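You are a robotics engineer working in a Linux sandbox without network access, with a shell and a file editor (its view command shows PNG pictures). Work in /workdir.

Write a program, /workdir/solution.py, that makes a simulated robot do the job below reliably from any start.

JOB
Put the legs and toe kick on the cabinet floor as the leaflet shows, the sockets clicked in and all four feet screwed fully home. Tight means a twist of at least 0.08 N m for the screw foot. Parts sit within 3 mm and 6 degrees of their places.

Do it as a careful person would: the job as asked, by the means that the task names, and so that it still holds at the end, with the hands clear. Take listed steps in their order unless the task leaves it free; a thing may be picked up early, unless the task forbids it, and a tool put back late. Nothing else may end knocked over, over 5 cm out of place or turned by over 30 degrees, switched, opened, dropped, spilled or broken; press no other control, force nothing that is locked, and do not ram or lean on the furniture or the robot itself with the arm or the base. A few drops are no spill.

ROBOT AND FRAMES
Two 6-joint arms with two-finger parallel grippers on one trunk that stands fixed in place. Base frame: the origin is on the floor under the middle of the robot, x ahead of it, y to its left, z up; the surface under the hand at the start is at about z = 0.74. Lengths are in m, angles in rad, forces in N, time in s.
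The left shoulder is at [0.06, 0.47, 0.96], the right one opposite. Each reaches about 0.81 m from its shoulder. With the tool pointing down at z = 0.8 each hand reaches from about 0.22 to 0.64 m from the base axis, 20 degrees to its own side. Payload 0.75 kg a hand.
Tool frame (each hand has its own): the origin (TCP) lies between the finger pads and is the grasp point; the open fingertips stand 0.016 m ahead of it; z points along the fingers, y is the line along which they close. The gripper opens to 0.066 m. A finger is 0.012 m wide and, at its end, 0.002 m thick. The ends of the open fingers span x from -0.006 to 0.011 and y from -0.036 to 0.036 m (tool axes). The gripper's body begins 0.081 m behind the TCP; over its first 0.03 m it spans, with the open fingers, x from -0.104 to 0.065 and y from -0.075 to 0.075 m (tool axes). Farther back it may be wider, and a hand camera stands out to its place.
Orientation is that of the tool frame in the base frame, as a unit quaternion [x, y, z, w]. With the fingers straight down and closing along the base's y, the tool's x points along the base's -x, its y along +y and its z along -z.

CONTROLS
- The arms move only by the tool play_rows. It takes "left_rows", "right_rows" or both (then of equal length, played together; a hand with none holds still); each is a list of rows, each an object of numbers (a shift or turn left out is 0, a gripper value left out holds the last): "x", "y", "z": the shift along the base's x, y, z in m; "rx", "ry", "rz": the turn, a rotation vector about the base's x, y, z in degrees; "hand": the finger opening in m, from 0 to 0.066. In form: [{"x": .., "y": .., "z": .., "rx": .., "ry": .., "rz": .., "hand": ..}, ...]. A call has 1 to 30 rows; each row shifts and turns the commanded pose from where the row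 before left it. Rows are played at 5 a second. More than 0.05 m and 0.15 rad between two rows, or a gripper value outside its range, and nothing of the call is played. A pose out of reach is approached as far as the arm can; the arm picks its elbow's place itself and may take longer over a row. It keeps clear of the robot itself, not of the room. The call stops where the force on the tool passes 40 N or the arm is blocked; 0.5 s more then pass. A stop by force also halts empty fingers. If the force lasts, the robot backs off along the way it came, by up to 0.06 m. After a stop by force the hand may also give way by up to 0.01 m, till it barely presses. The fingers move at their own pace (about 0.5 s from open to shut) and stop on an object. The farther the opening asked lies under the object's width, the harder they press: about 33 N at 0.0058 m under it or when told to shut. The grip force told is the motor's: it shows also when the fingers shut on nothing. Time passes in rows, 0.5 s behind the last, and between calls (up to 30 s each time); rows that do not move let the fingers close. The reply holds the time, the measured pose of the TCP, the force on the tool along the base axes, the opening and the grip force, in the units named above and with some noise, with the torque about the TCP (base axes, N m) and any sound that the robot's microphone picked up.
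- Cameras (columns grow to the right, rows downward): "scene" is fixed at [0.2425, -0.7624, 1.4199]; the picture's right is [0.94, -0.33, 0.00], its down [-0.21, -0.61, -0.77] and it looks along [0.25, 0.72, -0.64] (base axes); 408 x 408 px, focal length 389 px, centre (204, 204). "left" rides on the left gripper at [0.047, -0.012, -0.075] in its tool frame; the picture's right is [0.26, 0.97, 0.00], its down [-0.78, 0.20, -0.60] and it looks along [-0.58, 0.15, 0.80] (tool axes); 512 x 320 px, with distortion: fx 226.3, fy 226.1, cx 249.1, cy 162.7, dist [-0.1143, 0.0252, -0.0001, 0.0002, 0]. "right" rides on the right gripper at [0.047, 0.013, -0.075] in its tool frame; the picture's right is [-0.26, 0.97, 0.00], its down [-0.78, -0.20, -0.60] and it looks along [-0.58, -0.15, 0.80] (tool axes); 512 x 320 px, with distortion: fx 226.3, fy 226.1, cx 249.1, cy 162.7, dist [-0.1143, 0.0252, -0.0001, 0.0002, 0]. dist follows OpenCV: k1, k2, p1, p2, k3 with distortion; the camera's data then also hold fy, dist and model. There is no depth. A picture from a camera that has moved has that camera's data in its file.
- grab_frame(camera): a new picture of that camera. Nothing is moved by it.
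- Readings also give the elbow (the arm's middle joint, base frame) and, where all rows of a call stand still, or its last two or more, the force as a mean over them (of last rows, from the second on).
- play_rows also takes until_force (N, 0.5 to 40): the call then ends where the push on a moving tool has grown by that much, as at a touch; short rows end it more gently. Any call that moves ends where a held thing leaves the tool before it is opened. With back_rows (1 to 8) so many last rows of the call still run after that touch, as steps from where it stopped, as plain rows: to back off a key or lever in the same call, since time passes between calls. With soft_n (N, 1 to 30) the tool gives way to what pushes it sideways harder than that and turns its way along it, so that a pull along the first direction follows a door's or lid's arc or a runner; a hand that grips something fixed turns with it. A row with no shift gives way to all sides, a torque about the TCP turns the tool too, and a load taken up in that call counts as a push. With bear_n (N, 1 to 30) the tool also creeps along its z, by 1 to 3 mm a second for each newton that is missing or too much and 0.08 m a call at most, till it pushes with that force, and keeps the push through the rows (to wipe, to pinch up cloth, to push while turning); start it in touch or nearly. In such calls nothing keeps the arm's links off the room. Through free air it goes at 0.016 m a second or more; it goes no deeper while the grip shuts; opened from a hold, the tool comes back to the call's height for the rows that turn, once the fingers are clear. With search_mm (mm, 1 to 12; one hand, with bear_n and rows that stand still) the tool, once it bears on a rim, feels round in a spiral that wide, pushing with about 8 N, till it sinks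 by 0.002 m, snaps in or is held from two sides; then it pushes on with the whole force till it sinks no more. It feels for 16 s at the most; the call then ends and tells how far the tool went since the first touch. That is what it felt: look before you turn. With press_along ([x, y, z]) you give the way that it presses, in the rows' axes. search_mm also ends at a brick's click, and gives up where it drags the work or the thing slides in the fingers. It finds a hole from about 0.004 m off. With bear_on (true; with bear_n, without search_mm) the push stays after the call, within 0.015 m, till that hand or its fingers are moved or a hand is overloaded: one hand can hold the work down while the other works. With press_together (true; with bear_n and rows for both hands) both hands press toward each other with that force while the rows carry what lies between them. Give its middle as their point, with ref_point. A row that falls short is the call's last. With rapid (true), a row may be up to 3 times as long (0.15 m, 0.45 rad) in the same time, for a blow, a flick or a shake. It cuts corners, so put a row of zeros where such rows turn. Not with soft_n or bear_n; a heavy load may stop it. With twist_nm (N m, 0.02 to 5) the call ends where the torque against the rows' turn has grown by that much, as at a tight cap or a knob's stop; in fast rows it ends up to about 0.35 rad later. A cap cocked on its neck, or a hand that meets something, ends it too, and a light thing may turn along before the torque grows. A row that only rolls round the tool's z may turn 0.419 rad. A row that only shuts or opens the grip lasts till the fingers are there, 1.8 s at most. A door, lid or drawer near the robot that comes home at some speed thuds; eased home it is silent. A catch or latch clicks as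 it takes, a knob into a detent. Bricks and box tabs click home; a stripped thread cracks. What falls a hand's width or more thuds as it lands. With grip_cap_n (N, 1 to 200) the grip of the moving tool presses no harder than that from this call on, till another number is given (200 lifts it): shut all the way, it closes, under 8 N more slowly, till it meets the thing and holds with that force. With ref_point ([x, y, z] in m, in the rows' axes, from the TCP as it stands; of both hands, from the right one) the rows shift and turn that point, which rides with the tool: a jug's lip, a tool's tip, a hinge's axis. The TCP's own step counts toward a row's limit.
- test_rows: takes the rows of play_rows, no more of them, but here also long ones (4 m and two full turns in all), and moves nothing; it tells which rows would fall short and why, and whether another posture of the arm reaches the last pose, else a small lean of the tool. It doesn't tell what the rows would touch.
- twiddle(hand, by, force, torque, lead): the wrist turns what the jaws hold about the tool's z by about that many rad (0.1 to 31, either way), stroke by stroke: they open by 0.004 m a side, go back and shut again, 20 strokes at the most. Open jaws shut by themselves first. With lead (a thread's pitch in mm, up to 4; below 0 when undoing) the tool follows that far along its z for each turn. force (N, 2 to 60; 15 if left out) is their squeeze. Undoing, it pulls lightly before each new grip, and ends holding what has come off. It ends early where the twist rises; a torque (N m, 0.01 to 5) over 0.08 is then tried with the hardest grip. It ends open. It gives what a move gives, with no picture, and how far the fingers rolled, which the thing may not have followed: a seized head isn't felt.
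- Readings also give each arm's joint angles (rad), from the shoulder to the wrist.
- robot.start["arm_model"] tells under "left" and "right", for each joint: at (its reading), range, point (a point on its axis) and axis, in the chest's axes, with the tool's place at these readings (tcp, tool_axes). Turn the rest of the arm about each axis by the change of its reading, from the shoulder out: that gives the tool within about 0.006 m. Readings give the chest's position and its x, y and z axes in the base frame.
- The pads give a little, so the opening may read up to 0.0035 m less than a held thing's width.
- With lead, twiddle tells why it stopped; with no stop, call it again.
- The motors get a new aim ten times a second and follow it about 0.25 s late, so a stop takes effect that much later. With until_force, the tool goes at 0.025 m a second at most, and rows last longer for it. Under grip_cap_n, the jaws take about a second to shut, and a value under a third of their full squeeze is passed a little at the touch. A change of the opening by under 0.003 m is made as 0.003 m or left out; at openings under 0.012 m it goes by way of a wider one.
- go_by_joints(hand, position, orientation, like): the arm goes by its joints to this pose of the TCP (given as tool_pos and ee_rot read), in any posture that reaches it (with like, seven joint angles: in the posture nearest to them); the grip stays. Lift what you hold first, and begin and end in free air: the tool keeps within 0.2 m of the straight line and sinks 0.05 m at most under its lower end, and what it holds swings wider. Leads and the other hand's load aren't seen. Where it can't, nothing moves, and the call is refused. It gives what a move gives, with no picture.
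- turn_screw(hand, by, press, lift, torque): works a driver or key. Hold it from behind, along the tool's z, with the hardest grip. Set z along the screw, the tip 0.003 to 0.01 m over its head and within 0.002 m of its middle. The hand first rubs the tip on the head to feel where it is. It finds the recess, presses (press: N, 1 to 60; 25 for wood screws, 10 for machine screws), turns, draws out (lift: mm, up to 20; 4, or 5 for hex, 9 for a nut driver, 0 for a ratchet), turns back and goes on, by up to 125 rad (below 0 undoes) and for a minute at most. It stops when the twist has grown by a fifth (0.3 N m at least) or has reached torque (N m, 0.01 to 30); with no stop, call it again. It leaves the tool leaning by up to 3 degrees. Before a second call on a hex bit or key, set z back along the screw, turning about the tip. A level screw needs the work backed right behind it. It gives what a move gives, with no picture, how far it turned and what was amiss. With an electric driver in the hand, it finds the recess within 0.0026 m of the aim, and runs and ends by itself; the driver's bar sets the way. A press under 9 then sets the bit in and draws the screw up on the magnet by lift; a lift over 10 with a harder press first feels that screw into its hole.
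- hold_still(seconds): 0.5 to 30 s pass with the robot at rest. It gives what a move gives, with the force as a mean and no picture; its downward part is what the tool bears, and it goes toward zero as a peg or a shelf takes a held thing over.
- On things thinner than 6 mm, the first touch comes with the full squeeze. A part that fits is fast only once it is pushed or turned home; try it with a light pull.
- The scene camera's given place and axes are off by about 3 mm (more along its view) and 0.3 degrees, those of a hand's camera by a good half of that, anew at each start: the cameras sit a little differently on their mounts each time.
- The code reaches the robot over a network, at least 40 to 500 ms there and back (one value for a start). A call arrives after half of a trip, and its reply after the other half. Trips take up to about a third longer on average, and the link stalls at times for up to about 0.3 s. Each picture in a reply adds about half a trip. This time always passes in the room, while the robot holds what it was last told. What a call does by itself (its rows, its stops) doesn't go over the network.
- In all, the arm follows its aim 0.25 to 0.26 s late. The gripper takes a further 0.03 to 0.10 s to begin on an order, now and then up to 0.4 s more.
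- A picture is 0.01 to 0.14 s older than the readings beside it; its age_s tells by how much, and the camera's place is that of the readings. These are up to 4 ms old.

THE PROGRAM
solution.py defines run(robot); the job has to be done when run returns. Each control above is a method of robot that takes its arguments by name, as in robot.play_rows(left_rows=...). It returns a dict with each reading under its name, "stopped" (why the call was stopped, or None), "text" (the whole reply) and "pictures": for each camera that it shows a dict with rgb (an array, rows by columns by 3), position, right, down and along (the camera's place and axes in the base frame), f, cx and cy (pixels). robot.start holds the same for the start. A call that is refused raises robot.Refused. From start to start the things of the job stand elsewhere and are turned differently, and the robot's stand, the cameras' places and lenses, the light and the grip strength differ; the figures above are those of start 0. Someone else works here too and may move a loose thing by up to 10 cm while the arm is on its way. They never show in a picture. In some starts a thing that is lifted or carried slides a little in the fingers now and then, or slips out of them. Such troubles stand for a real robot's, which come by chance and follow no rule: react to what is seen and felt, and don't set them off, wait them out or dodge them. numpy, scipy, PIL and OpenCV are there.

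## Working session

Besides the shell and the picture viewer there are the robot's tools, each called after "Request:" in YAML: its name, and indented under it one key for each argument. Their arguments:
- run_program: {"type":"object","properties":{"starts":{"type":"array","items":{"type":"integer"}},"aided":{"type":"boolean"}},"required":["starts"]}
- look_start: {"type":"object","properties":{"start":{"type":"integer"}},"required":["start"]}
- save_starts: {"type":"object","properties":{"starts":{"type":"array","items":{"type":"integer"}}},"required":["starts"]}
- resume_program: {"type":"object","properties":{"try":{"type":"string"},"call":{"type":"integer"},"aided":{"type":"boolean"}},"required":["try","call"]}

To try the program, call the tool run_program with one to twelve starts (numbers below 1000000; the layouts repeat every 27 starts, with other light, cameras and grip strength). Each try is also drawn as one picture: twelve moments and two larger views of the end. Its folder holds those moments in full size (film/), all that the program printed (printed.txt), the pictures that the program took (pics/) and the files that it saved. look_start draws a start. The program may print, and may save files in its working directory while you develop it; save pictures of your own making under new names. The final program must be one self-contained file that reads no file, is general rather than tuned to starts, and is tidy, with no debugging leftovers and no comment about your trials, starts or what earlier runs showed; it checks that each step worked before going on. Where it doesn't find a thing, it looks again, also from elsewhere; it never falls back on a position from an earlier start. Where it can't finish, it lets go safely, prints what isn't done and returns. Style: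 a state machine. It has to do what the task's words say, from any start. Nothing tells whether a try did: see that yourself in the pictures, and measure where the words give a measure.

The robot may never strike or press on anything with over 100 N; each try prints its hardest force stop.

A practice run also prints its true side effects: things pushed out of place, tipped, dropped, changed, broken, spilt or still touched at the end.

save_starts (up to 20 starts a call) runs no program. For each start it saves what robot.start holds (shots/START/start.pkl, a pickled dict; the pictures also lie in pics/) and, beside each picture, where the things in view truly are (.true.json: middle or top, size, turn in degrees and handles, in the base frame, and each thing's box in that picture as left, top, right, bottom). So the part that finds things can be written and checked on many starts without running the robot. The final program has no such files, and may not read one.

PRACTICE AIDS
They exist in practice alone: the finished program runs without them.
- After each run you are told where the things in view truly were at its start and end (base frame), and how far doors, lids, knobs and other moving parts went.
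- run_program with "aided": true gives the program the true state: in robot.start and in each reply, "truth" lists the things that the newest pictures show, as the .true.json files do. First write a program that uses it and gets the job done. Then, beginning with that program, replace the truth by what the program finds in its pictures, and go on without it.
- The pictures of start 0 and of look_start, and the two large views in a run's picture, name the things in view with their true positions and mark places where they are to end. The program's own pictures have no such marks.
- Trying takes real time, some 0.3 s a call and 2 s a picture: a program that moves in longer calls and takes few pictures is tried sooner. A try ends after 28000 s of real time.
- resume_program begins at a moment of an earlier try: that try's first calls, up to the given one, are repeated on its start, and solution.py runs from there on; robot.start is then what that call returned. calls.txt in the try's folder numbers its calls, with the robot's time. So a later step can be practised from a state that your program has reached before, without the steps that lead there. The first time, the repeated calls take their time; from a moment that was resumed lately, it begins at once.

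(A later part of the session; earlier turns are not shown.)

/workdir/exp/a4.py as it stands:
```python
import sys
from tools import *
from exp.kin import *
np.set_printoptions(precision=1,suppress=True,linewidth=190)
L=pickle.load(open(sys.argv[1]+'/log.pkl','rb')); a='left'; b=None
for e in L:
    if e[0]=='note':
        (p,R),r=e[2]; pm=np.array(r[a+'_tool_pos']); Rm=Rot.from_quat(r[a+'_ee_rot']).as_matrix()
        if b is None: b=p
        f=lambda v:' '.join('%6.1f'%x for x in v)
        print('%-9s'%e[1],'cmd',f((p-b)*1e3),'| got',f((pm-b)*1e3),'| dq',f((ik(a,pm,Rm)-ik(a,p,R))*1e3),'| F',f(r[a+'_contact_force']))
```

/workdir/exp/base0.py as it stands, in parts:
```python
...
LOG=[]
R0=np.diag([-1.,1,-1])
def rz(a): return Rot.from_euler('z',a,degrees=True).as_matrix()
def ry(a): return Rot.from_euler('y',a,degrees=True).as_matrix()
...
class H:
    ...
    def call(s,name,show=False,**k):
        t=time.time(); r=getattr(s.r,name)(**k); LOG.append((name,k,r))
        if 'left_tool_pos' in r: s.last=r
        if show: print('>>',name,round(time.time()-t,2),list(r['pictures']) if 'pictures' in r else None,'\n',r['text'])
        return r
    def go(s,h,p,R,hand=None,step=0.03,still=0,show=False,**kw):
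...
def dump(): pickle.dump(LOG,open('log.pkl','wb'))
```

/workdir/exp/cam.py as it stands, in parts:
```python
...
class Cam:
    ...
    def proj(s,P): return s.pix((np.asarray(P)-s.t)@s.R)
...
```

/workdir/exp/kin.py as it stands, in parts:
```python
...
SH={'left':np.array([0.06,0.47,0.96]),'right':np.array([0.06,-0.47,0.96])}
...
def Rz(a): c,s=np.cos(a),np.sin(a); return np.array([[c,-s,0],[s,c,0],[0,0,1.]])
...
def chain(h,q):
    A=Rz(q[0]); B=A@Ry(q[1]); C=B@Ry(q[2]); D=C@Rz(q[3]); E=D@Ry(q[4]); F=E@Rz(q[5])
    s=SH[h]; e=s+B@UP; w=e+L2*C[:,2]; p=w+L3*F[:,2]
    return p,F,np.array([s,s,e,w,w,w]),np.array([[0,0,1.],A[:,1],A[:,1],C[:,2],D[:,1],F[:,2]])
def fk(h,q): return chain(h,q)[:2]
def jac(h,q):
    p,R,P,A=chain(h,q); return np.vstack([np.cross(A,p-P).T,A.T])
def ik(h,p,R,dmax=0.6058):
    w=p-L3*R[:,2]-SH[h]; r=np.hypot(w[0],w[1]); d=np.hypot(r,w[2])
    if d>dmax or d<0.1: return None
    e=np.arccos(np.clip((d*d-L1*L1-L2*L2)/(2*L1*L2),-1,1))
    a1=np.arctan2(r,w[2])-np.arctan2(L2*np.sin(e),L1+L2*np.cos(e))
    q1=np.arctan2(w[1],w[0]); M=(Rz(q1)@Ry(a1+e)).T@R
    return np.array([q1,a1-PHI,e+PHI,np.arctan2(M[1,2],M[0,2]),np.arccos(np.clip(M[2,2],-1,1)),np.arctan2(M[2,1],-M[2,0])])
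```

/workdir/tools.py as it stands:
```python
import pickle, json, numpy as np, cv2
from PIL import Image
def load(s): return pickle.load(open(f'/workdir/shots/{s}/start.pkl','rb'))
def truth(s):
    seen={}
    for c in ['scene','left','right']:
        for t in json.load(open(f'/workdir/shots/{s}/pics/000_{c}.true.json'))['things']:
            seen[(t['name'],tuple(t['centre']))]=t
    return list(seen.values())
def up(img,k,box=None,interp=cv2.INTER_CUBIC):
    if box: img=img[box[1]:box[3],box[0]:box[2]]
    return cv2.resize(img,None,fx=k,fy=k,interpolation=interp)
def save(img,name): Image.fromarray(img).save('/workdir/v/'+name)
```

```bash
cd /workdir; python3 exp/a4.py $(ls -d runs/* | tail -1)
```

```text
arrive    cmd    0.0    0.0    0.0 | got   -3.7    4.9    1.2 | dq    7.1  -16.7   25.9  -12.6   -1.0    3.0 | F  -13.2   11.2    0.1
hold0.5   cmd    0.0    0.0    0.0 | got   -3.1    4.0    0.5 | dq    6.9  -13.9   23.5  -13.9   -3.9    5.2 | F  -12.2   10.5    1.2
hold0.5   cmd    0.0    0.0    0.0 | got   -3.0    3.7    0.5 | dq    6.6  -13.0   21.8  -13.8   -3.2    4.9 | F  -10.4   10.0    2.7
hold1     cmd    0.0    0.0    0.0 | got   -2.6    3.6    0.5 | dq    7.0  -11.8   19.5  -13.8   -2.1    5.3 | F  -10.1    8.1    1.4
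hold2     cmd    0.0    0.0    0.0 | got   -2.4    3.2    0.4 | dq    6.4  -11.5   19.4  -13.1   -4.1    6.3 | F   -8.2    8.0    3.2
hold4     cmd    0.0    0.0    0.0 | got   -2.3    2.8    0.2 | dq    5.9  -10.0   17.5  -13.1   -3.7    5.8 | F   -6.4    5.5    3.1
hold8     cmd    0.0    0.0    0.0 | got   -2.2    2.3   -0.5 | dq    5.3   -7.7   15.8  -13.1   -4.3    5.2 | F   -3.7    3.8    2.4
step0 +1  cmd    1.5    0.0    0.0 | got   -2.2    2.3   -0.6 | dq    3.4  -11.5   23.0  -13.1   -7.7    3.9 | F   -9.7    6.9    0.8
step0 +1  cmd    3.0    0.0    0.0 | got   -1.1    1.6    0.3 | dq    1.5  -13.4   23.3  -12.3   -8.0    3.7 | F  -15.4   13.1    0.0
step0 +1  cmd    4.5    0.0    0.0 | got   -0.2    1.6    0.3 | dq    0.8  -15.1   26.3  -12.3   -9.3    2.9 | F  -15.8   12.8   -0.1
step0 +1  cmd    6.0    0.0    0.0 | got    2.3    2.2    0.3 | dq    3.4  -15.7   27.5  -13.5  -12.4    5.9 | F  -16.7   12.2    0.2
step0 +1  cmd    7.5    0.0    0.0 | got    3.7    2.5    0.4 | dq    3.7  -16.8   29.2  -13.5  -12.9    6.2 | F  -14.9   12.4    0.2
step0 +1  cmd    9.0    0.0    0.0 | got    4.8    1.7    1.2 | dq    2.8  -17.6   27.9  -15.4  -11.5    7.7 | F  -16.4   13.0   -0.4
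step0 -1  cmd    7.5    0.0    0.0 | got    4.9    1.7    1.2 | dq    4.8  -13.3   20.0  -15.4   -8.0    7.9 | F   -7.3    6.0    1.5
step0 -1  cmd    6.0    0.0    0.0 | got    4.9    1.7    1.1 | dq    6.7   -9.2   12.9  -15.4   -4.9    9.8 | F   -1.0    0.4    3.1
step0 -1  cmd    4.5    0.0    0.0 | got    3.4    3.2   -1.2 | dq    8.3   -4.8   13.0  -13.7   -2.5   10.9 | F    6.7   -5.1    3.6
step0 -1  cmd    3.0    0.0    0.0 | got    2.3    2.8   -2.4 | dq    7.8    0.6    7.6  -12.5    0.2   11.9 | F    8.1   -6.0    3.6
step0 -1  cmd    1.5    0.0    0.0 | got    0.6    2.9   -3.9 | dq    8.3    4.3    6.1  -14.1    1.6   11.1 | F    9.1   -6.2    1.6
step0 -1  cmd    0.0    0.0    0.0 | got   -1.0    3.2   -5.8 | dq    8.5    9.0    4.5  -13.7    3.0   11.1 | F    9.8   -7.4    2.7
step0 -1  cmd   -1.5    0.0    0.0 | got   -2.8    4.1   -7.7 | dq    9.3   11.8    6.3  -13.3    2.8   11.9 | F   12.1   -9.3    0.8
step0 -1  cmd   -3.0    0.0    0.0 | got   -4.2    3.9   -8.5 | dq    9.4   14.9    3.6  -14.2    4.3   12.4 | F   12.8   -9.7    0.6
step0 -1  cmd   -4.5    0.0    0.0 | got   -6.5    3.8  -11.1 | dq    7.8   18.4    6.6  -13.1    0.3   10.5 | F   13.2  -10.5   -1.4
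step0 -1  cmd   -6.0    0.0    0.0 | got   -6.7    3.8  -11.1 | dq    9.5   21.7    0.7  -13.1    2.9   12.2 | F   12.9   -9.9   -1.1
step0 +1  cmd   -4.5    0.0    0.0 | got   -6.8    3.8  -11.0 | dq    7.4   17.5    7.9  -13.1   -0.1   10.1 | F   11.6  -10.0   -1.0
step0 +1  cmd   -3.0    0.0    0.0 | got   -6.9    3.8  -10.9 | dq    5.3   13.3   15.1  -13.1   -3.2    8.0 | F   -0.1   -1.0   -3.2
step0 +1  cmd   -1.5    0.0    0.0 | got   -6.4    3.4  -10.3 | dq    3.8    9.0   20.7  -14.3   -7.0    6.9 | F   -6.5    5.6   -4.3
step0 +1  cmd    0.0    0.0    0.0 | got   -4.6    2.9   -7.8 | dq    2.9    4.9   19.1  -12.7   -5.0    5.3 | F   -9.3    7.2   -3.6
step1 +1  cmd    0.0    1.5    0.0 | got   -4.0    3.6   -7.7 | dq    2.5    8.2   12.8  -12.6   -2.0    4.9 | F    3.5   -3.9   -0.4
step1 +1  cmd    0.0    3.0    0.0 | got   -3.6    4.1   -7.7 | dq    1.6   11.5    6.8  -12.6    0.7    4.0 | F    6.6   -7.6   -0.6
step1 +1  cmd    0.0    4.5    0.0 | got   -3.7    6.0   -8.9 | dq    2.6   14.6    5.6  -14.1    2.6    5.6 | F   10.8  -11.9    0.6
step1 +1  cmd    0.0    6.0    0.0 | got   -4.0    7.6  -10.8 | dq    1.9   18.0    6.3  -12.9    1.1    4.5 | F   12.9  -12.6   -0.9
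step1 +1  cmd    0.0    7.5    0.0 | got   -3.8    9.1  -11.7 | dq    2.4   21.1    4.1  -13.5    2.2    7.2 | F   13.3  -11.6   -2.0
step1 +1  cmd    0.0    9.0    0.0 | got   -5.2   11.3  -14.3 | dq    1.8   24.0    8.4  -13.8    1.3    6.7 | F   15.4  -14.1   -2.1
step1 -1  cmd    0.0    7.5    0.0 | got   -5.2   11.5  -14.2 | dq    4.3   20.1   15.1  -13.8   -1.5    9.3 | F   10.9   -8.6   -3.2
step1 -1  cmd    0.0    6.0    0.0 | got   -5.2   11.4  -13.9 | dq    6.4   16.5   20.5  -13.8   -3.3   11.3 | F    1.0   -0.4   -4.9
step1 -1  cmd    0.0    4.5    0.0 | got   -3.4    9.6  -11.4 | dq    8.6   12.1   19.3  -14.7   -6.6   13.8 | F   -5.9    6.8   -5.7
step1 -1  cmd    0.0    3.0    0.0 | got   -3.0    7.8   -9.9 | dq    8.1    9.0   19.3  -13.3   -7.3   10.9 | F   -7.1    6.7   -4.4
step1 -1  cmd    0.0    1.5    0.0 | got   -3.7    6.3   -8.6 | dq    6.9    4.1   23.5  -12.6   -8.5    9.4 | F   -7.5    6.9   -5.6
step1 -1  cmd    0.0    0.0    0.0 | got   -2.8    4.3   -6.3 | dq    7.7    2.5   18.0  -13.8   -4.1   10.5 | F   -9.4    9.1   -2.7
step1 -1  cmd    0.0   -1.5    0.0 | got   -2.5    2.4   -4.4 | dq    7.7   -1.5   18.5  -14.2   -5.0   10.6 | F  -11.3    9.8   -1.7
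step1 -1  cmd    0.0   -3.0    0.0 | got   -2.6    1.7   -4.2 | dq    8.4   -5.2   24.5  -13.4   -9.2   11.0 | F  -11.2   11.0   -1.7
step1 -1  cmd    0.0   -4.5    0.0 | got   -1.9   -0.6   -1.7 | dq    9.0   -8.5   21.6  -15.8   -8.2   12.4 | F  -13.3   12.8   -1.1
step1 -1  cmd    0.0   -6.0    0.0 | got   -1.3   -2.1    0.2 | dq    9.2  -12.1   21.3  -14.2   -8.1   11.9 | F  -14.4   13.4    0.5
step1 +1  cmd    0.0   -4.5    0.0 | got   -1.3   -2.3    0.2 | dq    6.7   -8.0   14.0  -14.2   -4.8    9.5 | F   -3.7    4.2    1.1
step1 +1  cmd    0.0   -3.0    0.0 | got   -2.1   -1.4   -1.2 | dq    5.4   -4.3   12.1  -15.8   -3.0    8.7 | F    5.8   -5.5    2.7
step1 +1  cmd    0.0   -1.5    0.0 | got   -3.0   -0.9   -2.3 | dq    2.3   -1.0   10.1  -14.6   -1.7    5.3 | F    5.5   -6.1    2.8
step1 +1  cmd    0.0    0.0    0.0 | got   -3.0    0.1   -2.9 | dq    1.9    2.2    6.4  -15.4    0.7    5.2 | F    7.4   -7.8    3.4
step2 +1  cmd    0.0    0.0    3.0 | got   -3.1    0.3   -3.1 | dq    1.3    6.1   10.7  -13.5   -6.8    3.9 | F    5.1   -4.8    0.0
step2 +1  cmd    0.0    0.0    6.0 | got   -3.2    1.6   -3.4 | dq    3.0   10.1   15.3  -13.0  -10.8    5.4 | F    5.1   -6.0   -2.1
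step2 +1  cmd    0.0    0.0    9.0 | got   -4.5    2.5   -3.1 | dq    3.0   13.6   18.6  -14.1   -9.5    5.8 | F   -0.8    0.2   -4.8
step2 +1  cmd    0.0    0.0   12.0 | got   -5.3    3.7   -2.8 | dq    3.9   16.4   23.2  -14.5  -10.6    6.7 | F   -3.7    1.4   -6.3
step2 +1  cmd    0.0    0.0   15.0 | got   -4.7    3.6   -0.3 | dq    4.1   20.2   18.0  -13.2   -6.6    6.3 | F   -4.6    3.4   -5.7
step2 +1  cmd    0.0    0.0   18.0 | got   -5.3    4.2    0.5 | dq    4.0   22.8   21.1  -12.8   -7.9    6.1 | F   -1.9    2.6   -7.4
step2 -1  cmd    0.0    0.0   15.0 | got   -5.1    3.7    1.0 | dq    4.3   19.9   14.0  -14.7    1.4    6.9 | F    3.4   -4.4   -3.5
step2 -1  cmd    0.0    0.0   12.0 | got   -3.7    2.9    1.0 | dq    4.5   16.2   10.0  -13.6    1.0    6.8 | F    8.0   -7.2   -1.2
step2 -1  cmd    0.0    0.0    9.0 | got   -2.9    2.0    1.3 | dq    4.1   11.9    5.9  -13.3    3.0    4.5 | F   10.3   -9.2    0.4
step2 -1  cmd    0.0    0.0    6.0 | got   -2.5    1.7    0.3 | dq    4.0    6.8    8.0  -13.0   -0.3    4.4 | F    9.8   -8.7    2.1
step2 -1  cmd    0.0    0.0    3.0 | got   -2.3    1.5   -0.2 | dq    5.2    2.4    7.1  -16.1    1.7    6.7 | F    6.4   -6.3    1.1
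step2 -1  cmd    0.0    0.0    0.0 | got   -1.9    1.1   -1.4 | dq    4.8    0.8    3.6  -15.4    4.9    6.1 | F    6.3   -6.0    3.4
step2 -1  cmd    0.0    0.0   -3.0 | got   -1.7    1.0   -2.8 | dq    5.1   -3.6    5.9  -15.9    2.6    6.7 | F    5.2   -5.0    4.3
step2 -1  cmd    0.0    0.0   -6.0 | got   -2.0    1.4   -5.6 | dq    5.0   -6.8   11.0  -15.1   -1.2    6.5 | F    4.6   -3.4    4.7
step2 -1  cmd    0.0    0.0   -9.0 | got   -1.6    1.4   -6.6 | dq    5.7  -11.5   12.4  -15.6   -2.3    7.4 | F    3.6   -2.4    5.1
step2 -1  cmd    0.0    0.0  -12.0 | got   -1.4    1.2   -7.5 | dq    5.3  -14.7   10.7  -14.8    0.7    6.8 | F    2.4   -2.8    6.1
step2 +1  cmd    0.0    0.0   -9.0 | got   -2.0    1.7   -8.5 | dq    5.6  -10.6   17.6  -15.6   -8.4    7.4 | F   -4.0    3.1    2.0
step2 +1  cmd    0.0    0.0   -6.0 | got   -2.7    2.3   -8.8 | dq    5.4   -6.3   21.6  -15.2  -12.2    7.0 | F   -4.8    5.0   -0.9
step2 +1  cmd    0.0    0.0   -3.0 | got   -3.7    3.5   -8.7 | dq    5.6   -1.7   23.5  -14.3   -9.9    6.8 | F  -11.4    9.0   -2.1
step2 +1  cmd    0.0    0.0    0.0 | got   -3.6    3.3   -6.8 | dq    4.9    2.1   20.5  -13.1   -8.1    5.6 | F   -9.5    8.7   -2.9
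up        cmd    0.0    0.0   60.0 | got   -3.0    2.5   39.3 | dq    5.4   34.3   11.3  -14.6   -3.9    6.4 | F    1.9   -1.1   -8.2
down      cmd    0.0    0.0    0.0 | got   -0.1    0.0    5.8 | dq    5.7  -11.7    0.6  -15.8    5.2    7.0 | F    1.9   -1.5    5.7
up        cmd    0.0    0.0   60.0 | got   -2.1    1.7   39.7 | dq    5.4   38.6    2.5  -14.6    0.7    6.3 | F    0.4   -0.7   -7.9
down      cmd    0.0    0.0    0.0 | got   -0.8    0.7    5.4 | dq    5.4  -12.8    4.1  -14.6    5.5    6.3 | F    2.7   -2.0    5.6
up        cmd    0.0    0.0   60.0 | got   -3.5    3.1   39.5 | dq    5.6   31.2   16.1  -14.6   -5.6    6.6 | F    1.5    0.3   -7.8
down      cmd    0.0    0.0    0.0 | got   -1.4    0.9    4.7 | dq    5.3  -15.8   11.8  -15.9   -2.0    6.8 | F    2.3   -2.3    5.3
side      cmd -100.0  100.0    0.0 | got -101.6   99.7   -7.4 | dq    2.9   25.9   -8.8  -14.4    8.5   11.2 | F   10.3  -11.0   -4.9
back still cmd    0.0    0.0    0.0 | got   -0.5    2.8    0.3 | dq    9.2   -9.1   15.4  -15.5   -7.7   12.5 | F  -13.4   12.4    0.5
```

```bash
cd /workdir; cat > exp/a5.py <<'E'
from tools import *
from exp.kin import *
from exp.cam import *
from scipy.optimize import least_squares
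np.set_printoptions(precision=2,suppress=True,linewidth=190)
D=pickle.load(open('exp/cal.pkl','rb'))
def grav(q):
    a1=q[1]+PHI;a2=q[1]+q[2]; x1=L1*np.sin(a1);x2=L2*np.sin(a2)
    x3=np.cos(q[4])*np.sin(a2)+np.sin(q[4])*np.cos(q[3])*np.cos(a2)
    return np.array([0,(2.05*x1+1.27*x2+.054*x3),(1.27*x2+.054*x3),-np.sin(q[3])*np.sin(q[4])*np.sin(a2)*.054,.054*(np.cos(q[4])*np.cos(q[3])*np.sin(a2)+np.sin(q[4])*np.cos(a2)),0])
rv=lambda v: Rot.from_rotvec(v).as_matrix()
def true(a,q,th):
    g=grav(q); q=q+th[:6]+np.r_[0,th[6]*(g[1]-.6),th[7]*(g[2]-.35),th[8]*g[3]/.054,th[9]*g[4]/.054,0]
    p,R,P,A=chain(a,q); p=p+th[10]*(P[2]-P[0])/L1+th[11]*(P[3]-P[2])/L2
    B=rv([th[12],th[13],0]); return SH[a]+th[14:17]+B@(p-SH[a]),B@R
SD=np.r_[[.02]*3,[.05]*3,.02,.02,.01,.01,.003,.003,.006,.006,[.006]*3,[.002]*3,[.005]*3]
if __name__=='__main__':
  out={}
  for s in D:
    for a in('left','right'):
        O=[o for o in D[s] if o['a']==a and o['frac']>.9]
        for o in O:
            c0=Cam(o['pic']); p,R=fk(a,o['q']); o['mt']=R.T@(c0.t-p); o['mR']=R.T@c0.R
            g=o['res']['ok']&(np.abs(o['res']['r'])<.8); o['g']=g
        mt=np.mean([o['mt'] for o in O],0); mR=Rot.from_matrix([o['mR'] for o in O]).mean().as_matrix()
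        for o in O: # exact reading from the camera's place
            c0=Cam(o['pic']); R=c0.R@mR.T; o['q']=ik(a,c0.t-R@mt,R)
        def cam(o,th):
            p,R=true(a,o['q'],th); return p+R@(mt+th[17:20]),R@rv(th[20:23])@mR
        def f(x,det=False):
            rs=[]
            for o in O:
                t,R=cam(o,x); g=o['g']; e=o['res']; c=o['cam']; K=o['K'][g]
                u=(c.pix((e['P'][g]-t)@R)-c.c)*(1+x[24])+c.c
                r=((e['E'][g]-u)*e['n'][g]).sum(1)-x[23]; rs.append(r)
            return rs if det else np.r_[np.hstack(rs)/1.0,x[:23]/SD,x[23]/.3,x[24]/.005]
        x=least_squares(f,np.zeros(25),x_scale=np.r_[SD,.3,.005]).x; rs=f(x,True); K=np.hstack([o['K'][o['g']] for o in O]); r=np.hstack(rs)
        d=np.array([np.r_[(o['cam'].t-cam(o,x)[0])*1e3,np.degrees(Rot.from_matrix(o['cam'].R@cam(o,x)[1].T).as_rotvec())] for o in O])
        print(s,a,'px',r.std().round(2),'by edge',np.array([r[K==k].mean() for k in range(8)]),'dev',d.std(0)); print('    ',np.round(x[:23]*1e3,1),x[23].round(2),x[24].round(4),mt*1e3)
        out[s,a]=(x,mt,mR)
  pickle.dump(out,open('exp/th.pkl','wb'))
E
python3 exp/a5.py
```

```text
0 left px 0.22 by edge [-0.21 -0.08 -0.11 -0.04  0.04  0.07  0.05  0.06] dev [0.5  0.85 0.37 0.13 0.07 0.05]
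     [ -6.4  -2.    2.9  25.6 -36.  -67.7  -2.6 -10.1  -1.2  -1.9  -0.9  -1.3   1.7   3.7  -4.7  -3.1   0.   -0.9   0.3  -1.3   0.   -3.3  -0.7] -0.09 0.0001 [ 46.97 -12.56 -75.21]
0 right px 0.21 by edge [-0.02 -0.2   0.   -0.2   0.03  0.06  0.04  0.07] dev [0.67 0.61 0.39 0.09 0.12 0.03]
     [  2.6   2.9  -1.4  -9.1  25.2 -45.1  -2.4   2.8   0.3  -0.7  -1.4  -1.7  -2.   -0.2   5.9   2.2   0.6   0.2  -1.2   0.3   0.7   3.1  -0.1] -0.06 0.001 [ 47.21  12.01 -75.28]
7 left px 0.18 by edge [-0.19  0.09 -0.15  0.06  0.01  0.03  0.02  0.03] dev [0.56 0.41 0.45 0.07 0.09 0.03]
     [  0.6  -3.5  -5.4 -27.6  26.   19.6  -0.1  -9.2   1.3   1.1  -0.7  -1.3  -2.9   5.7   9.    3.   -0.9   2.   -0.2  -2.2  -0.4   2.7   0.1] 0.06 0.0007 [ 47.09 -12.31 -75.15]
7 right px 0.22 by edge [-0.09 -0.15 -0.08 -0.17  0.04  0.09  0.04  0.06] dev [0.87 1.09 0.31 0.15 0.14 0.08]
     [ -3.9  -2.4  -4.  -10.2  32.9 -39.2  -2.1  -2.2  -2.5  -3.3  -1.1  -0.8  -0.2   4.3   2.8   3.1  -2.    1.   -1.2  -0.9  -4.8  -4.2   0. ] -0.21 0.0028 [ 47.14  12.32 -75.41]
9 left px 0.19 by edge [-0.19  0.03 -0.16  0.03  0.03  0.05  0.02  0.05] dev [0.7  0.72 0.47 0.11 0.11 0.05]
     [-5.3 -5.2 -0.4 27.1 -8.5 12.1  1.3 -1.7  1.4  1.3 -0.9 -0.3  1.2  4.4 -2.3 -3.7  0.3  1.9 -1.  -1.1  1.7 -0.1  0.3] -0.01 0.0007 [ 47.18 -12.63 -75.42]
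9 right px 0.2 by edge [-0.02 -0.17 -0.02 -0.16  0.04  0.07  0.03  0.04] dev [0.92 0.69 0.32 0.1  0.15 0.05]
     [-15.5   1.1  -3.3  55.5 -13.3  28.9  -0.7 -14.4   2.    2.5  -0.7  -1.1   4.7   1.8  -0.6  -2.1   0.5   0.9   1.4  -0.1  -0.9  -1.5  -0. ] -0.11 0.001 [ 47.3   12.31 -75.48]
```

```bash
cd /workdir; cat > exp/views.py <<'E'
from tools import *
from exp.kin import *
from exp.cam import *
from exp.a5 import true,rv
TH=pickle.load(open('exp/th.pkl','rb')); M=pickle.load(open('exp/masks.pkl','rb'))
def views(run,s):
    L=pickle.load(open(run+'/log.pkl','rb')); V=[]
    for e in L:
        if e[0]=='grab_frame' and e[1]['camera']!='scene':
            a=e[1]['camera']; pic=e[2]['pictures'][a]; x,mt,mR=TH[s,a]; c0=Cam(pic); R=c0.R@mR.T; q=ik(a,c0.t-R@mt,R)
            if q is None: continue
            p,R=true(a,q,x); c=Cam(pic,R@rv(x[20:23])@mR,p+R@(mt+x[17:20])); c.a=a; c.mask=M[a]; V.append(c)
    return V,L[0][2]['truth']
E
cat > exp/a6.py <<'E'
from exp.views import *
from scipy.ndimage import map_coordinates
V,T=views('runs/004_start0',0)
def crop(c,P,size,k=None):
    u=c.proj(P); d=np.linalg.norm(P-c.t); h=int(size/d*c.f); k=400/(2*h)
    A=np.array([[k,0,200-k*u[0]],[0,k,200-k*u[1]]]); im=cv2.warpAffine(c.rgb,A,(400,400),flags=cv2.INTER_CUBIC)
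    im=(255*np.clip(im/np.percentile(im,98),0,1)**.6).astype(np.uint8); return im,A
def ring(im,A,c,xy,r,z,col):
    a=np.arange(0,6.28,.2); u=c.proj(np.c_[xy[0]+r*np.cos(a),xy[1]+r*np.sin(a),z+0*a])@A[:,:2].T+A[:,2]
    for p in u: cv2.circle(im,(int(p[0]),int(p[1])),1,col,-1)
S=[(14,0),(14,12),(28,12),(28,17),(21,17),(21,41),(16.6,41),(16.6,17)]
F=[(11,0),(11,16),(24,16),(24,34)]
G=[(16,0),(16,85),(12,85)]
ims=[]
for i,xy,pr in [(4,(.403,.329),S),(7,(.403,.329),S),(8,(.403,.329),S),(8,(.511,.27),S),(18,(.532,-.268),F),(17,(.413,-.222),F),(17,(.532,-.268),F),(16,(.329,-.244),F),(20,(.453,-.429),G),(9,(.47,.452),G),(1,(.629,.429),G),(1,(.627,.292),S)]:
    c=V[i]; im,A=crop(c,np.r_[xy,.74+pr[-2][1]/2000],.05)
    for r,z in pr: ring(im,A,c,xy,r/1e3,.74+z/1e3,(255,0,0))
    ims.append(im[::-1,::-1])
save(np.vstack([np.hstack(ims[i*4:i*4+4]) for i in range(3)]),'a.png')
E
python3 exp/a6.py
```

```text
/workdir/exp/a6.py:7: RuntimeWarning: invalid value encountered in divide
  im=(255*np.clip(im/np.percentile(im,98),0,1)**.6).astype(np.uint8); return im,A
/workdir/exp/a6.py:7: RuntimeWarning: invalid value encountered in cast
  im=(255*np.clip(im/np.percentile(im,98),0,1)**.6).astype(np.uint8); return im,A
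```

View /workdir/v/a.png

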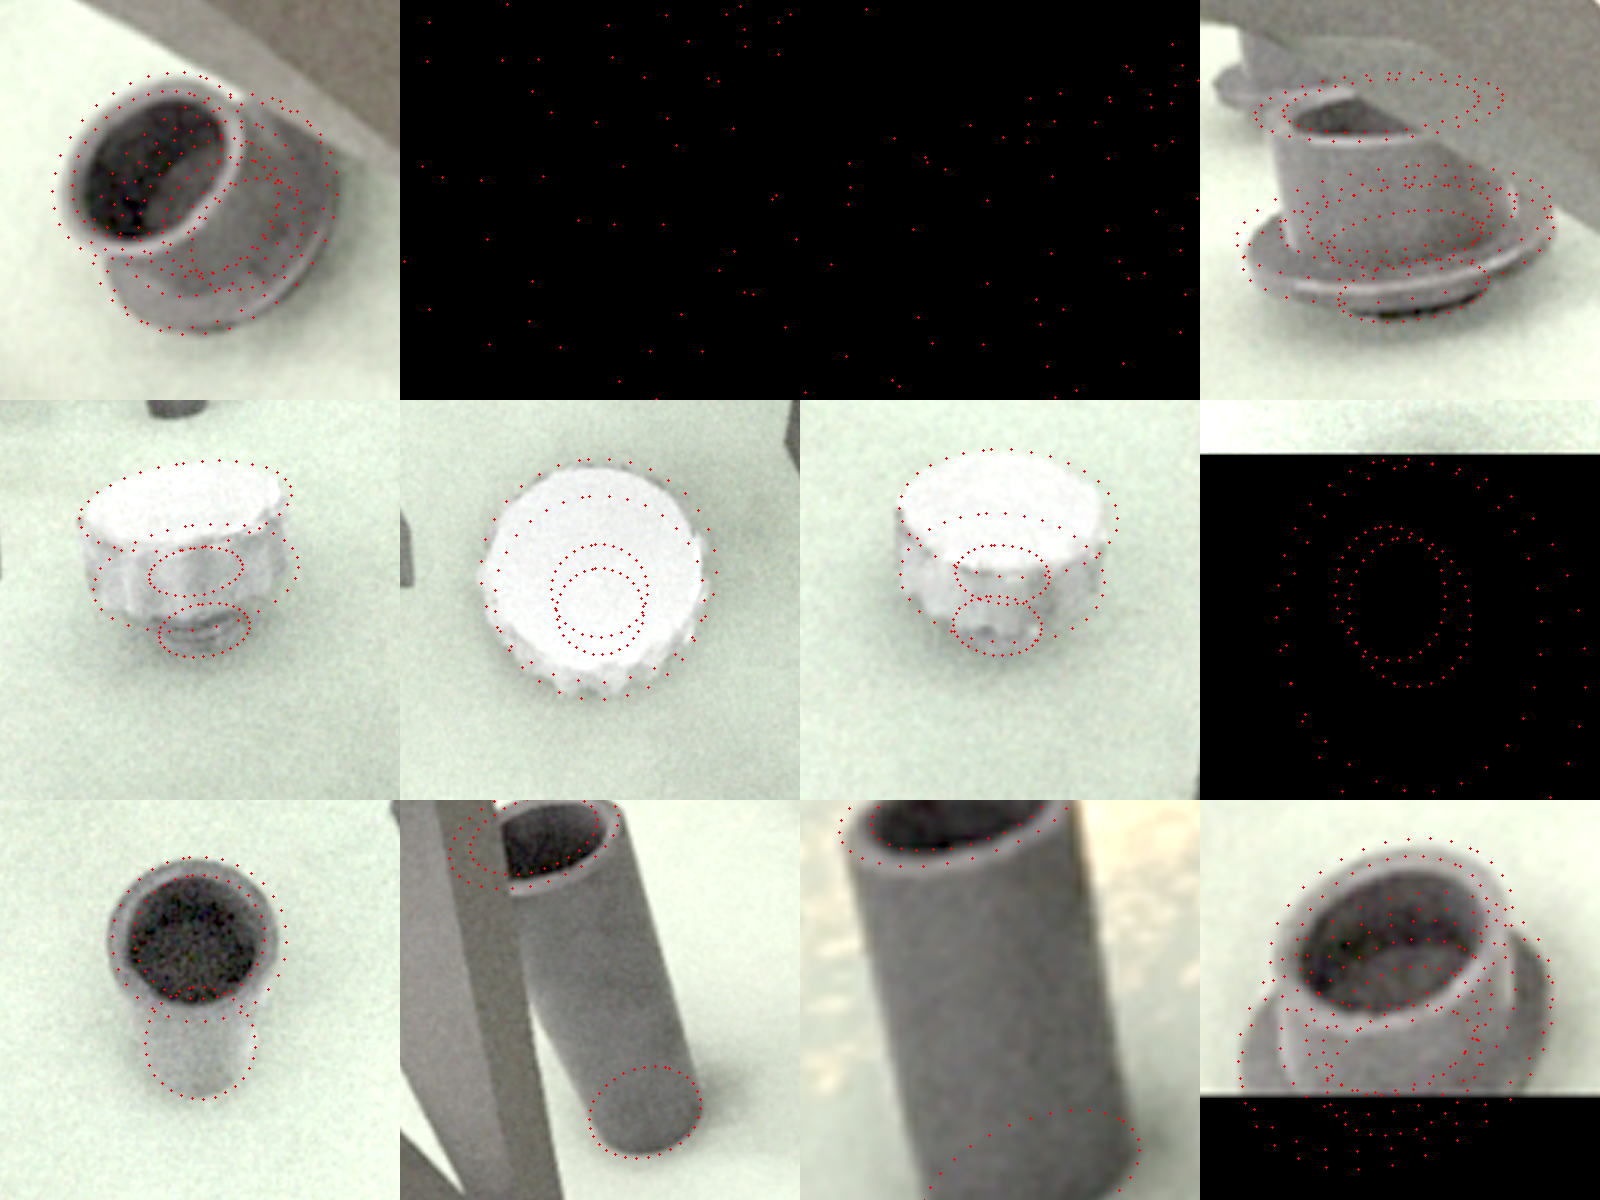

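```bash
cd /workdir; cat > exp/a7.py <<'E'
from tools import *
from exp.kin import *
from exp.a5 import grav,rv
from scipy.optimize import least_squares
np.set_printoptions(precision=1,suppress=True,linewidth=190)
for s in (0,7,9):
  L=pickle.load(open(f'runs/005_start{s}/log.pkl','rb'))
  for a in('left','right'):
    st=L[0][2]; p=np.array(st[a+'_tool_pos']); Rs=Rot.from_quat(st[a+'_ee_rot']).as_matrix(); R=np.diag([-1.,1,-1]); path=[(p,R)]; obs=[]
    for i,e in enumerate(L):
        if e[0]=='play_rows' and a+'_rows' in e[1]:
            for r in e[1][a+'_rows']:
                p=p+[r.get(k,0) for k in'xyz']; R=rv(np.radians([r.get(k,0) for k in('rx','ry','rz')]))@R; path.append((p,R))
        if e[0]=='cmd' and e[1]==a:
            r=L[i+1][2]; obs.append((len(path)-1,ik(a,np.array(r[a+'_tool_pos']),Rot.from_quat(r[a+'_ee_rot']).as_matrix())))
    Q=np.array([ik(a,*x) for x in path]); G=np.array([grav(q) for q in Q]); idx=[i for i,_ in obs]; Ji=[np.linalg.inv(jac(a,Q[i])) for i in idx]; qo=np.array([q for _,q in obs])
    def f(x):
        c=x[6:12]*G; w=np.abs(x[:6]+x[15:21]*np.abs(G)); q=Q[0].copy(); out=[]
        for k in range(len(Q)): q=np.clip(q,Q[k]+c[k]-w[k],Q[k]+c[k]+w[k]); out.append(q)
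        return (np.array(out)[idx]+np.array([J[:,:3]@x[12:15] for J in Ji])-qo)
    x0=np.r_[[.004,.02,.01,.007,.007,.004],np.zeros(15)]
    x=least_squares(lambda x:np.r_[f(x).ravel(),x[15:21]*.02,x[6:12]*.01],x0,loss='soft_l1',f_scale=.003).x
    print(s,a,'half',x[:6]*1e3,'+g',x[15:21]*1e3,'centre/g',x[6:12]*1e3,'p0',x[12:15]*1e3,'res',f(x).std(0)*1e3,'G',G[idx].mean(0)[1:3]*10)
E
python3 exp/a7.py
```

```text
0 left half [  2.1   5.4 -16.4   1.3   2.6   1.2] +g [ 0.  22.  66.2 10.6 16.9  0. ] centre/g [  0.   29.6  10.7 127.2 107.6   0. ] p0 [2.7 1.6 5.1] res [ 4.2  9.6 18.2  8.8 15.4  7.6] G [7.6 3.8]
0 right half [ 2.8  5.1  1.2  5.1 -0.   4.3] +g [-0.  16.6  0.8 -3.5  2.5  0. ] centre/g [ 0.  42.7 10.6 -5.8  8.3  0. ] p0 [ 1.3 -0.5 12.9] res [ 2.9 10.2 18.2  5.8 12.3  5.7] G [8.2 3.8]
7 left half [-0.4 22.6 -4.9  0.   7.4  6.6] +g [ -0.   -8.1 -11.1  -1.    2.3   0. ] centre/g [ 0.  17.3 64.4 -9.1  2.3  0. ] p0 [ 4.9  2.2 11.4] res [ 5.   9.7 16.9 14.8 18.4 13.5] G [7.3 3.9]
7 right half [ 1.7  8.7 20.   3.  -1.5  3.1] +g [ -0.   13.6 -39.6  29.3 -16.    0. ] centre/g [  0.   35.8  10.3  22.7 -32.4  -0. ] p0 [ 0.7 -2.3  6.1] res [3.7 5.2 9.1 5.9 8.2 4.9] G [6.9 3.8]
9 left half [ 2.4  8.1 26.9  3.6  0.3  1.4] +g [   0.    11.5  -80.7    8.9 -171.5    0. ] centre/g [ -0.   34.1   2.   95.5 208.   -0. ] p0 [-0.2  1.8  6.2] res [ 3.2  5.9 10.9  5.6  9.5  6. ] G [7.2 3.8]
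9 right half [ 2.4  7.2 10.9  2.   0.3  2. ] +g [  0.   15.4 -15.7  30.6 121.7   0. ] centre/g [ -0.   32.5  13.7 -27.6 165.3  -0. ] p0 [0.2 0.5 7. ] res [ 3.7  6.7 11.8  7.   9.3  4.9] G [7.4 3.7]
```

```bash
cd /workdir; cat > exp/a8.py <<'E'
from tools import *
from exp.kin import *
from exp.a5 import grav,rv
f=lambda v:' '.join('%5.0f'%x for x in v)
for s,a,p0 in ((0,'right',[1.3,0,5]),):
    L=pickle.load(open(f'runs/005_start{s}/log.pkl','rb'))
    st=L[0][2]; p=np.array(st[a+'_tool_pos'])+np.array(p0)/1e3; R=np.diag([-1.,1,-1]); path=[ik(a,p,R)]
    for i,e in enumerate(L):
        if e[0]=='play_rows' and a+'_rows' in e[1]:
            for r in e[1][a+'_rows']:
                p=p+[r.get(k,0) for k in'xyz']; R=rv(np.radians([r.get(k,0) for k in('rx','ry','rz')]))@R; path.append(ik(a,p,R))
        if e[0]=='cmd' and e[1]==a:
            r=L[i+1][2]; pm,Rm=np.array(r[a+'_tool_pos']),Rot.from_quat(r[a+'_ee_rot']).as_matrix(); q=ik(a,pm,Rm); A=Rz(q[0]).T
            print('q3 %.2f'%q[2],'last',f((path[-1]-path[-3])*1e3),'| dq',f((q-path[-1])*1e3),'| rad,tan,z',f(A@(pm-p)*1e3),'rot',f(A@Rot.from_matrix(Rm@R.T).as_rotvec()*1e3),'F',f(A@r[a+'_mean force']))
E
python3 exp/a8.py
```

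```text
q3 2.03 last    94    65   -38   -19  -168   287 | dq     8    -7     8   -45     8    44 | rad,tan,z    -6     2    -3 rot    -9    22     3 F   -12    -2    -0
q3 1.04 last    41    31   -63   -83    26  -159 | dq    -3    -7    26     7    -6     1 | rad,tan,z    -4    -1    -4 rot     7    13    -7 F   -23    -0    -4
q3 0.69 last    -6    -6   -13   -47     1  -240 | dq     0     8     1     7    14    -3 | rad,tan,z    -3     2    -5 rot     7    23     5 F   -11     0    -1
q3 0.99 last    10   -27    56    -1   -60   235 | dq     3    35     9    -7    -2    -2 | rad,tan,z    -2     0   -22 rot    -7    41     5 F    27    -1     1
q3 0.66 last    16   -22    45   -68   -63  -197 | dq    -2    22     0    11     6    -2 | rad,tan,z    -1     1   -14 rot    11    29    -0 F    19    -1     6
q3 1.35 last   -29   -12    14    88    -9  -307 | dq     6    42   -13    -7    26     9 | rad,tan,z    -1     3   -21 rot    -2    55    -0 F    22     1     1
q3 1.19 last   -46   -35    76    66   -37   163 | dq     2    33    12     1    -5    -9 | rad,tan,z     0     1   -19 rot     1    36     5 F    23    -0     2
q3 1.20 last    73     4    24   -81   -83  -124 | dq    -7     7   -13    12    24    -5 | rad,tan,z    -1    -1     0 rot    11    17     1 F     1    -1     5
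q3 1.49 last  -125   -22   -24    74    87  -332 | dq     4    38    -2    -7    17     4 | rad,tan,z    -0     1   -17 rot    -5    53     9 F     2     1    -7
q3 0.71 last   114   311  -433  -110   256   254 | dq    -3    24   -28     7    28    -4 | rad,tan,z    -1    -0    -5 rot     7    25     2 F   -30    -1    -6
q3 0.66 last    81   -61   -56    -0   118   -51 | dq    -2    60   -24     6    27     0 | rad,tan,z    -1     0   -25 rot     6    63    -1 F    -4    -0    -8
q3 0.62 last     3     7   -11    -3     3   230 | dq    -4    15    -2     8     6   -11 | rad,tan,z    -1    -1    -7 rot     7    18     9 F   -19    -0    -6
q3 1.23 last     4   -26    56     4   -56  -221 | dq    -1    50   -22     3    30    -2 | rad,tan,z    -2    -0   -20 rot     1    58    -6 F    23    -0     1
q3 0.61 last    16   122  -243   -57   161   182 | dq    -6    19   -25    14    24   -22 | rad,tan,z    -1    -0    -5 rot    15    25     4 F   -18    -1    -4
q3 0.83 last  -109   -31    26   201    64  -206 | dq     4    62   -38     1    30     2 | rad,tan,z     3     2   -20 rot     1    53     2 F    20     1     1
q3 1.56 last   -51   -52    98    73   -75   122 | dq     2    30     2     1     4    -5 | rad,tan,z     0     1   -14 rot     2    32     8 F    10     1    -2
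q3 1.22 last    47   -23    65   -87   -98  -127 | dq    -2    45   -19     8    30   -13 | rad,tan,z     0    -0   -19 rot     4    58    -3 F    23    -0     4
q3 0.80 last   -24    -8    40    64   -47   200 | dq    -0    17    -1     7     7   -16 | rad,tan,z    -1     1    -9 rot     7    22    17 F    15     0     5
q3 1.12 last   -93    35   -35    61    33  -322 | dq     0     6     3    -1    13    -0 | rad,tan,z    -4     0    -4 rot    -0    22     4 F   -22     0    -3
q3 1.14 last    49     3     6   -50   -56  -158 | dq     2    40   -19    -2    29    -2 | rad,tan,z    -2    -0   -18 rot    -5    49    -8 F    13    -0     0
q3 0.74 last   -60    19   -32    77    46   161 | dq     3    19   -25    -4    31   -10 | rad,tan,z    -2     1    -3 rot    -4    24    13 F   -30     0    -6
q3 0.99 last    47   -34    -7   -59    25   255 | dq    -3    53   -24     9    29   -17 | rad,tan,z     2     0   -21 rot     7    60    10 F     1    -1    -7
q3 1.15 last   -69    94    38    79   -24  -228 | dq     5     5   -16     0    27     4 | rad,tan,z    -2     3     2 rot     1    16     1 F     2     1     5
q3 1.02 last   -83    30   -93   131   -54  -111 | dq     1    17   -19    -2    31    -0 | rad,tan,z    -2     1    -4 rot    -2    28     8 F    -3     0     2
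q3 0.76 last  -103    56  -159    88    94  -283 | dq     5    23   -34   -15    32    14 | rad,tan,z    -0     0    -4 rot   -13    23     3 F   -16     1    -4
q3 1.01 last    69    51   -74   -45    93   286 | dq    -3    15   -14     4    24   -13 | rad,tan,z    -1    -1    -4 rot     1    25     7 F   -13    -1    -3
q3 0.94 last    23   -30   -48   -41   110   214 | dq    -4    56   -26     9    28   -19 | rad,tan,z     3    -0   -22 rot     7    61    10 F    -1    -0    -8
q3 0.82 last   -41   181  -108   128    45   118 | dq     4    10    -9     6    20    -7 | rad,tan,z    -2     3    -2 rot     6    20    11 F   -13     1    -1
q3 0.75 last    30    14   -19     1     7  -201 | dq    -3    27   -35     4    35    -3 | rad,tan,z    -1    -1    -4 rot     4    27     0 F    -2    -0     2
q3 0.59 last   -56    -2   -92  -133    62  -201 | dq     2    29   -13     4    23    -6 | rad,tan,z    -1     2   -12 rot     5    40     3 F    -6     0    -4
q3 1.06 last    40    27   -21   -81    -1   304 | dq    -3     7     5     9     2   -18 | rad,tan,z    -2    -1    -7 rot     2    20    10 F   -21    -1    -2
q3 0.64 last     2    48   -94   -22   119  -222 | dq    -2    30   -42     8    31    -3 | rad,tan,z     1     1    -4 rot     8    19     3 F   -14     0    -3
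q3 0.92 last  -183    76   -90   144    90   -92 | dq     7    24   -32    -3    29    15 | rad,tan,z    -0     3    -3 rot    -4    25     8 F   -13     0    -1
q3 0.88 last   180    42  -101  -190   124    28 | dq    -1    26   -38     6    31   -14 | rad,tan,z     2     1    -2 rot     8    22     6 F   -24    -1   -10
q3 1.10 last  -152   196  -199   151   204  -184 | dq     8    13   -12   -11    11    16 | rad,tan,z    -1     2    -4 rot   -14    21     7 F   -18     1    -3
q3 0.48 last   182   296  -518  -156   303   264 | dq    -3    54   -85     8    57    -9 | rad,tan,z     1    -0    -5 rot     8    25     8 F   -31    -1    -6
```

```bash
cd /workdir; cat > exp/e4.py <<'E'
def run(robot):
    h=H(robot); rng=np.random.default_rng(1)
    def path_ok(a,p,R):
        p0,Q0=h.cmd[a]; rv=Rot.from_matrix(R@Q0.T).as_rotvec(); ql=None
        for t in np.linspace(0,1,30):
            q=ik(a,p0+t*(p-p0),Rot.from_rotvec(t*rv).as_matrix()@Q0,0.598)
            if q is None or abs(q[5])>2.9 or abs(q[3])>1.7 or not .35<q[4]<2.1: return False
            if ql is not None and np.abs(q-ql).max()>1: return False
            ql=q
        return True
    def gbj(a,p,R,show=False):
        h.call('go_by_joints',show,hand=a,position=[float(x) for x in p],orientation=Rot.from_matrix(R).as_quat().tolist()); h.cmd[a]=(np.array(p),R); LOG.append(('sync',a,(np.array(p),R)))
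    try:
        gbj('right',[0.3,-0.4,1.0],R0,True); gbj('left',[0.3,0.4,1.0],R0)
        for d in (.595,.6,.602,.604,.605,.607):
            print(d,robot.test_rows(left_rows=[{'x':0.06+d-0.3,'y':.07,'z':0.7603-1.0}])['text'])
        for a,o,sg in(('left','right',1),('right','left',-1)):
            n=0
            while n<50:
                p=np.array([rng.uniform(.27,.68),sg*rng.uniform(-.05,.50),rng.uniform(.89,.96)])
                az=np.degrees(np.arctan2(p[1]-.47*sg,p[0]-.06)); tilt=rng.choice([0,0,0,15,30]); yaw=az+rng.uniform(-100,100)
                R=rz(az)@ry(-tilt)@rz(-az)@rz(yaw)@R0
                if not path_ok(a,p,R): continue
                h.go(a,p,R,step=0.04,still=2); LOG.append(('cmd',a,(p,R))); n+=1
                if n%10==0: gbj(a,p,R); LOG.append(('cmd',a,(p,R)))
            gbj(a,[.3,.4*sg,1.0],R0)
    finally: dump()
E
cat exp/base0.py exp/kin.py exp/e4.py > solution.py; cat > exp/a8.py <<'E'
from tools import *
from exp.kin import *
from exp.a5 import grav,rv
import sys
f=lambda v:' '.join('%5.0f'%x for x in v)
L=pickle.load(open(sys.argv[1]+'/log.pkl','rb'))
for a in ('left',):
    path=[]
    for i,e in enumerate(L):
        if e[0]=='sync' and e[1]==a: p,R=e[2]; path+=[ik(a,p,R)]*3
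        if e[0]=='play_rows' and a+'_rows' in e[1]:
            for r in e[1][a+'_rows']:
                if len(r)>1: p=p+[r.get(k,0) for k in'xyz']; R=rv(np.radians([r.get(k,0) for k in('rx','ry','rz')]))@R; path.append(ik(a,p,R))
        if e[0]=='cmd' and e[1]==a:
            r=[x for x in L[i-2:i] if isinstance(x[2],dict)][-1][2]; pm,Rm=np.array(r[a+'_tool_pos']),Rot.from_quat(r[a+'_ee_rot']).as_matrix(); q=ik(a,pm,Rm); A=Rz(q[0]).T
            print('q3 %.2f'%q[2],'last',f((path[-1]-path[-2])*1e3),'| dq',f((q-path[-1])*1e3),'| rad,tan,z',f(A@(pm-p)*1e3),'rot',f(A@Rot.from_matrix(Rm@R.T).as_rotvec()*1e3),'F',f(A@r[a+'_contact_force']))
E
```

```text
(no output)
```

Request:
run_program:
  starts: [0]
  aided: true

```text
start 0: the program ran to its end; ended at 392 s after 120 calls; force stops 0; side effects: none; picture: runs/007_start0/film.png
truly, at the start (base frame, m): cabinet floor middle [0.408, 0.037, 0.749], turned -101.0 degrees; cabinet leg middle [0.629, 0.429, 0.782], turned -72.0 degrees; cabinet leg middle [0.47, 0.452, 0.782], turned -34.0 degrees; cabinet leg middle [0.721, -0.28, 0.782], turned -111.0 degrees; cabinet leg middle [0.453, -0.429, 0.782], turned 62.0 degrees; toe kick middle [0.617, 0.027, 0.781], turned 88.0 degrees; leg socket middle [0.403, 0.329, 0.76], turned 139.0 degrees; leg socket middle [0.627, 0.292, 0.76], turned 30.0 degrees; leg socket middle [0.302, 0.388, 0.76], turned -102.0 degrees; leg socket middle [0.511, 0.27, 0.76], turned -166.0 degrees; screw foot middle [0.532, -0.268, 0.757], turned -169.0 degrees; screw foot middle [0.332, -0.361, 0.757], turned -41.0 degrees; screw foot middle [0.413, -0.222, 0.757], turned -118.0 degrees; screw foot middle [0.329, -0.244, 0.757], turned -93.0 degrees
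truly, at the end (base frame, m): cabinet floor middle [0.408, 0.037, 0.749], turned -101.0 degrees; cabinet leg middle [0.629, 0.429, 0.782], turned -72.0 degrees; cabinet leg middle [0.47, 0.452, 0.782], turned -34.0 degrees; cabinet leg middle [0.721, -0.28, 0.782], turned -111.0 degrees; cabinet leg middle [0.453, -0.429, 0.782], turned 62.0 degrees; toe kick middle [0.617, 0.027, 0.781], turned 88.0 degrees; leg socket middle [0.403, 0.329, 0.76], turned 139.0 degrees; leg socket middle [0.627, 0.292, 0.76], turned 30.0 degrees; leg socket middle [0.302, 0.388, 0.76], turned -102.0 degrees; leg socket middle [0.511, 0.27, 0.76], turned -166.0 degrees; screw foot middle [0.532, -0.268, 0.757], turned -169.0 degrees; screw foot middle [0.332, -0.361, 0.757], turned -41.0 degrees; screw foot middle [0.413, -0.222, 0.757], turned -118.0 degrees; screw foot middle [0.329, -0.244, 0.757], turned -93.0 degrees
>> go_by_joints 1.04 [] 
 clock: 2.0
left_tool_pos: [0.3602, 0.213, 1.051]
left_ee_rot: [0.0, 1.0, 0.003, -0.003]
left_contact_force: [0.2, -0.5, -0.6]
left_moment: [0.08, 0.0, -0.03]
left_opening: 0.0661
left_finger_force: 0.1
left_joint angles: [0.709, 0.127, 0.0, 1.44, 0.0, 1.583, 0.707]
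left_elbow: [0.1341, 0.4071, 1.25]
right_tool_pos: [0.3008, -0.3985, 0.9953]
right_ee_rot: [0.0, 1.0, -0.003, -0.012]
right_contact_force: [11.8, 4.5, 3.7]
right_moment: [-0.07, 0.4, -0.06]
right_opening: 0.0661
right_finger_force: 0.2
right_joint angles: [0.288, -0.312, 0.0, 2.115, 0.0, 1.365, 0.288]
right_elbow: [0.0261, -0.4799, 1.2641]
chest position: [0.0001, -0.0001, 0.9601]
chest axes: [[1.0, -0.0001, 0.0], [0.0001, 1.0, 0.0], [0.0, 0.0, 1.0]]
0.595 every row is in reach
0.6 every row is in reach
0.602 every row is in reach
0.604 left hand would fall short: row 1 (row 1: joint 2 at its end (1 is at the shoulder); short by 0.004 m and 0.0 rad; no clear posture reaches the last pose from here; it does with the tool turned by [0.0, -0.262, 0.0] rad about the base axes)
0.605 left hand would fall short: row 1 (row 1: joint 2 at its end (1 is at the shoulder); short by 0.006 m and 0.0 rad; no clear posture reaches the last pose from here; it does with the tool turned by [0.0, -0.262, 0.0] rad about the base axes)
0.607 left hand would fall short: row 1 (row 1: joint 2 at its end (1 is at the shoulder); short by 0.008 m and 0.0 rad; no clear posture reaches the last pose from here; it does with the tool turned by [0.0, -0.262, 0.0] rad about the base axes)
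```

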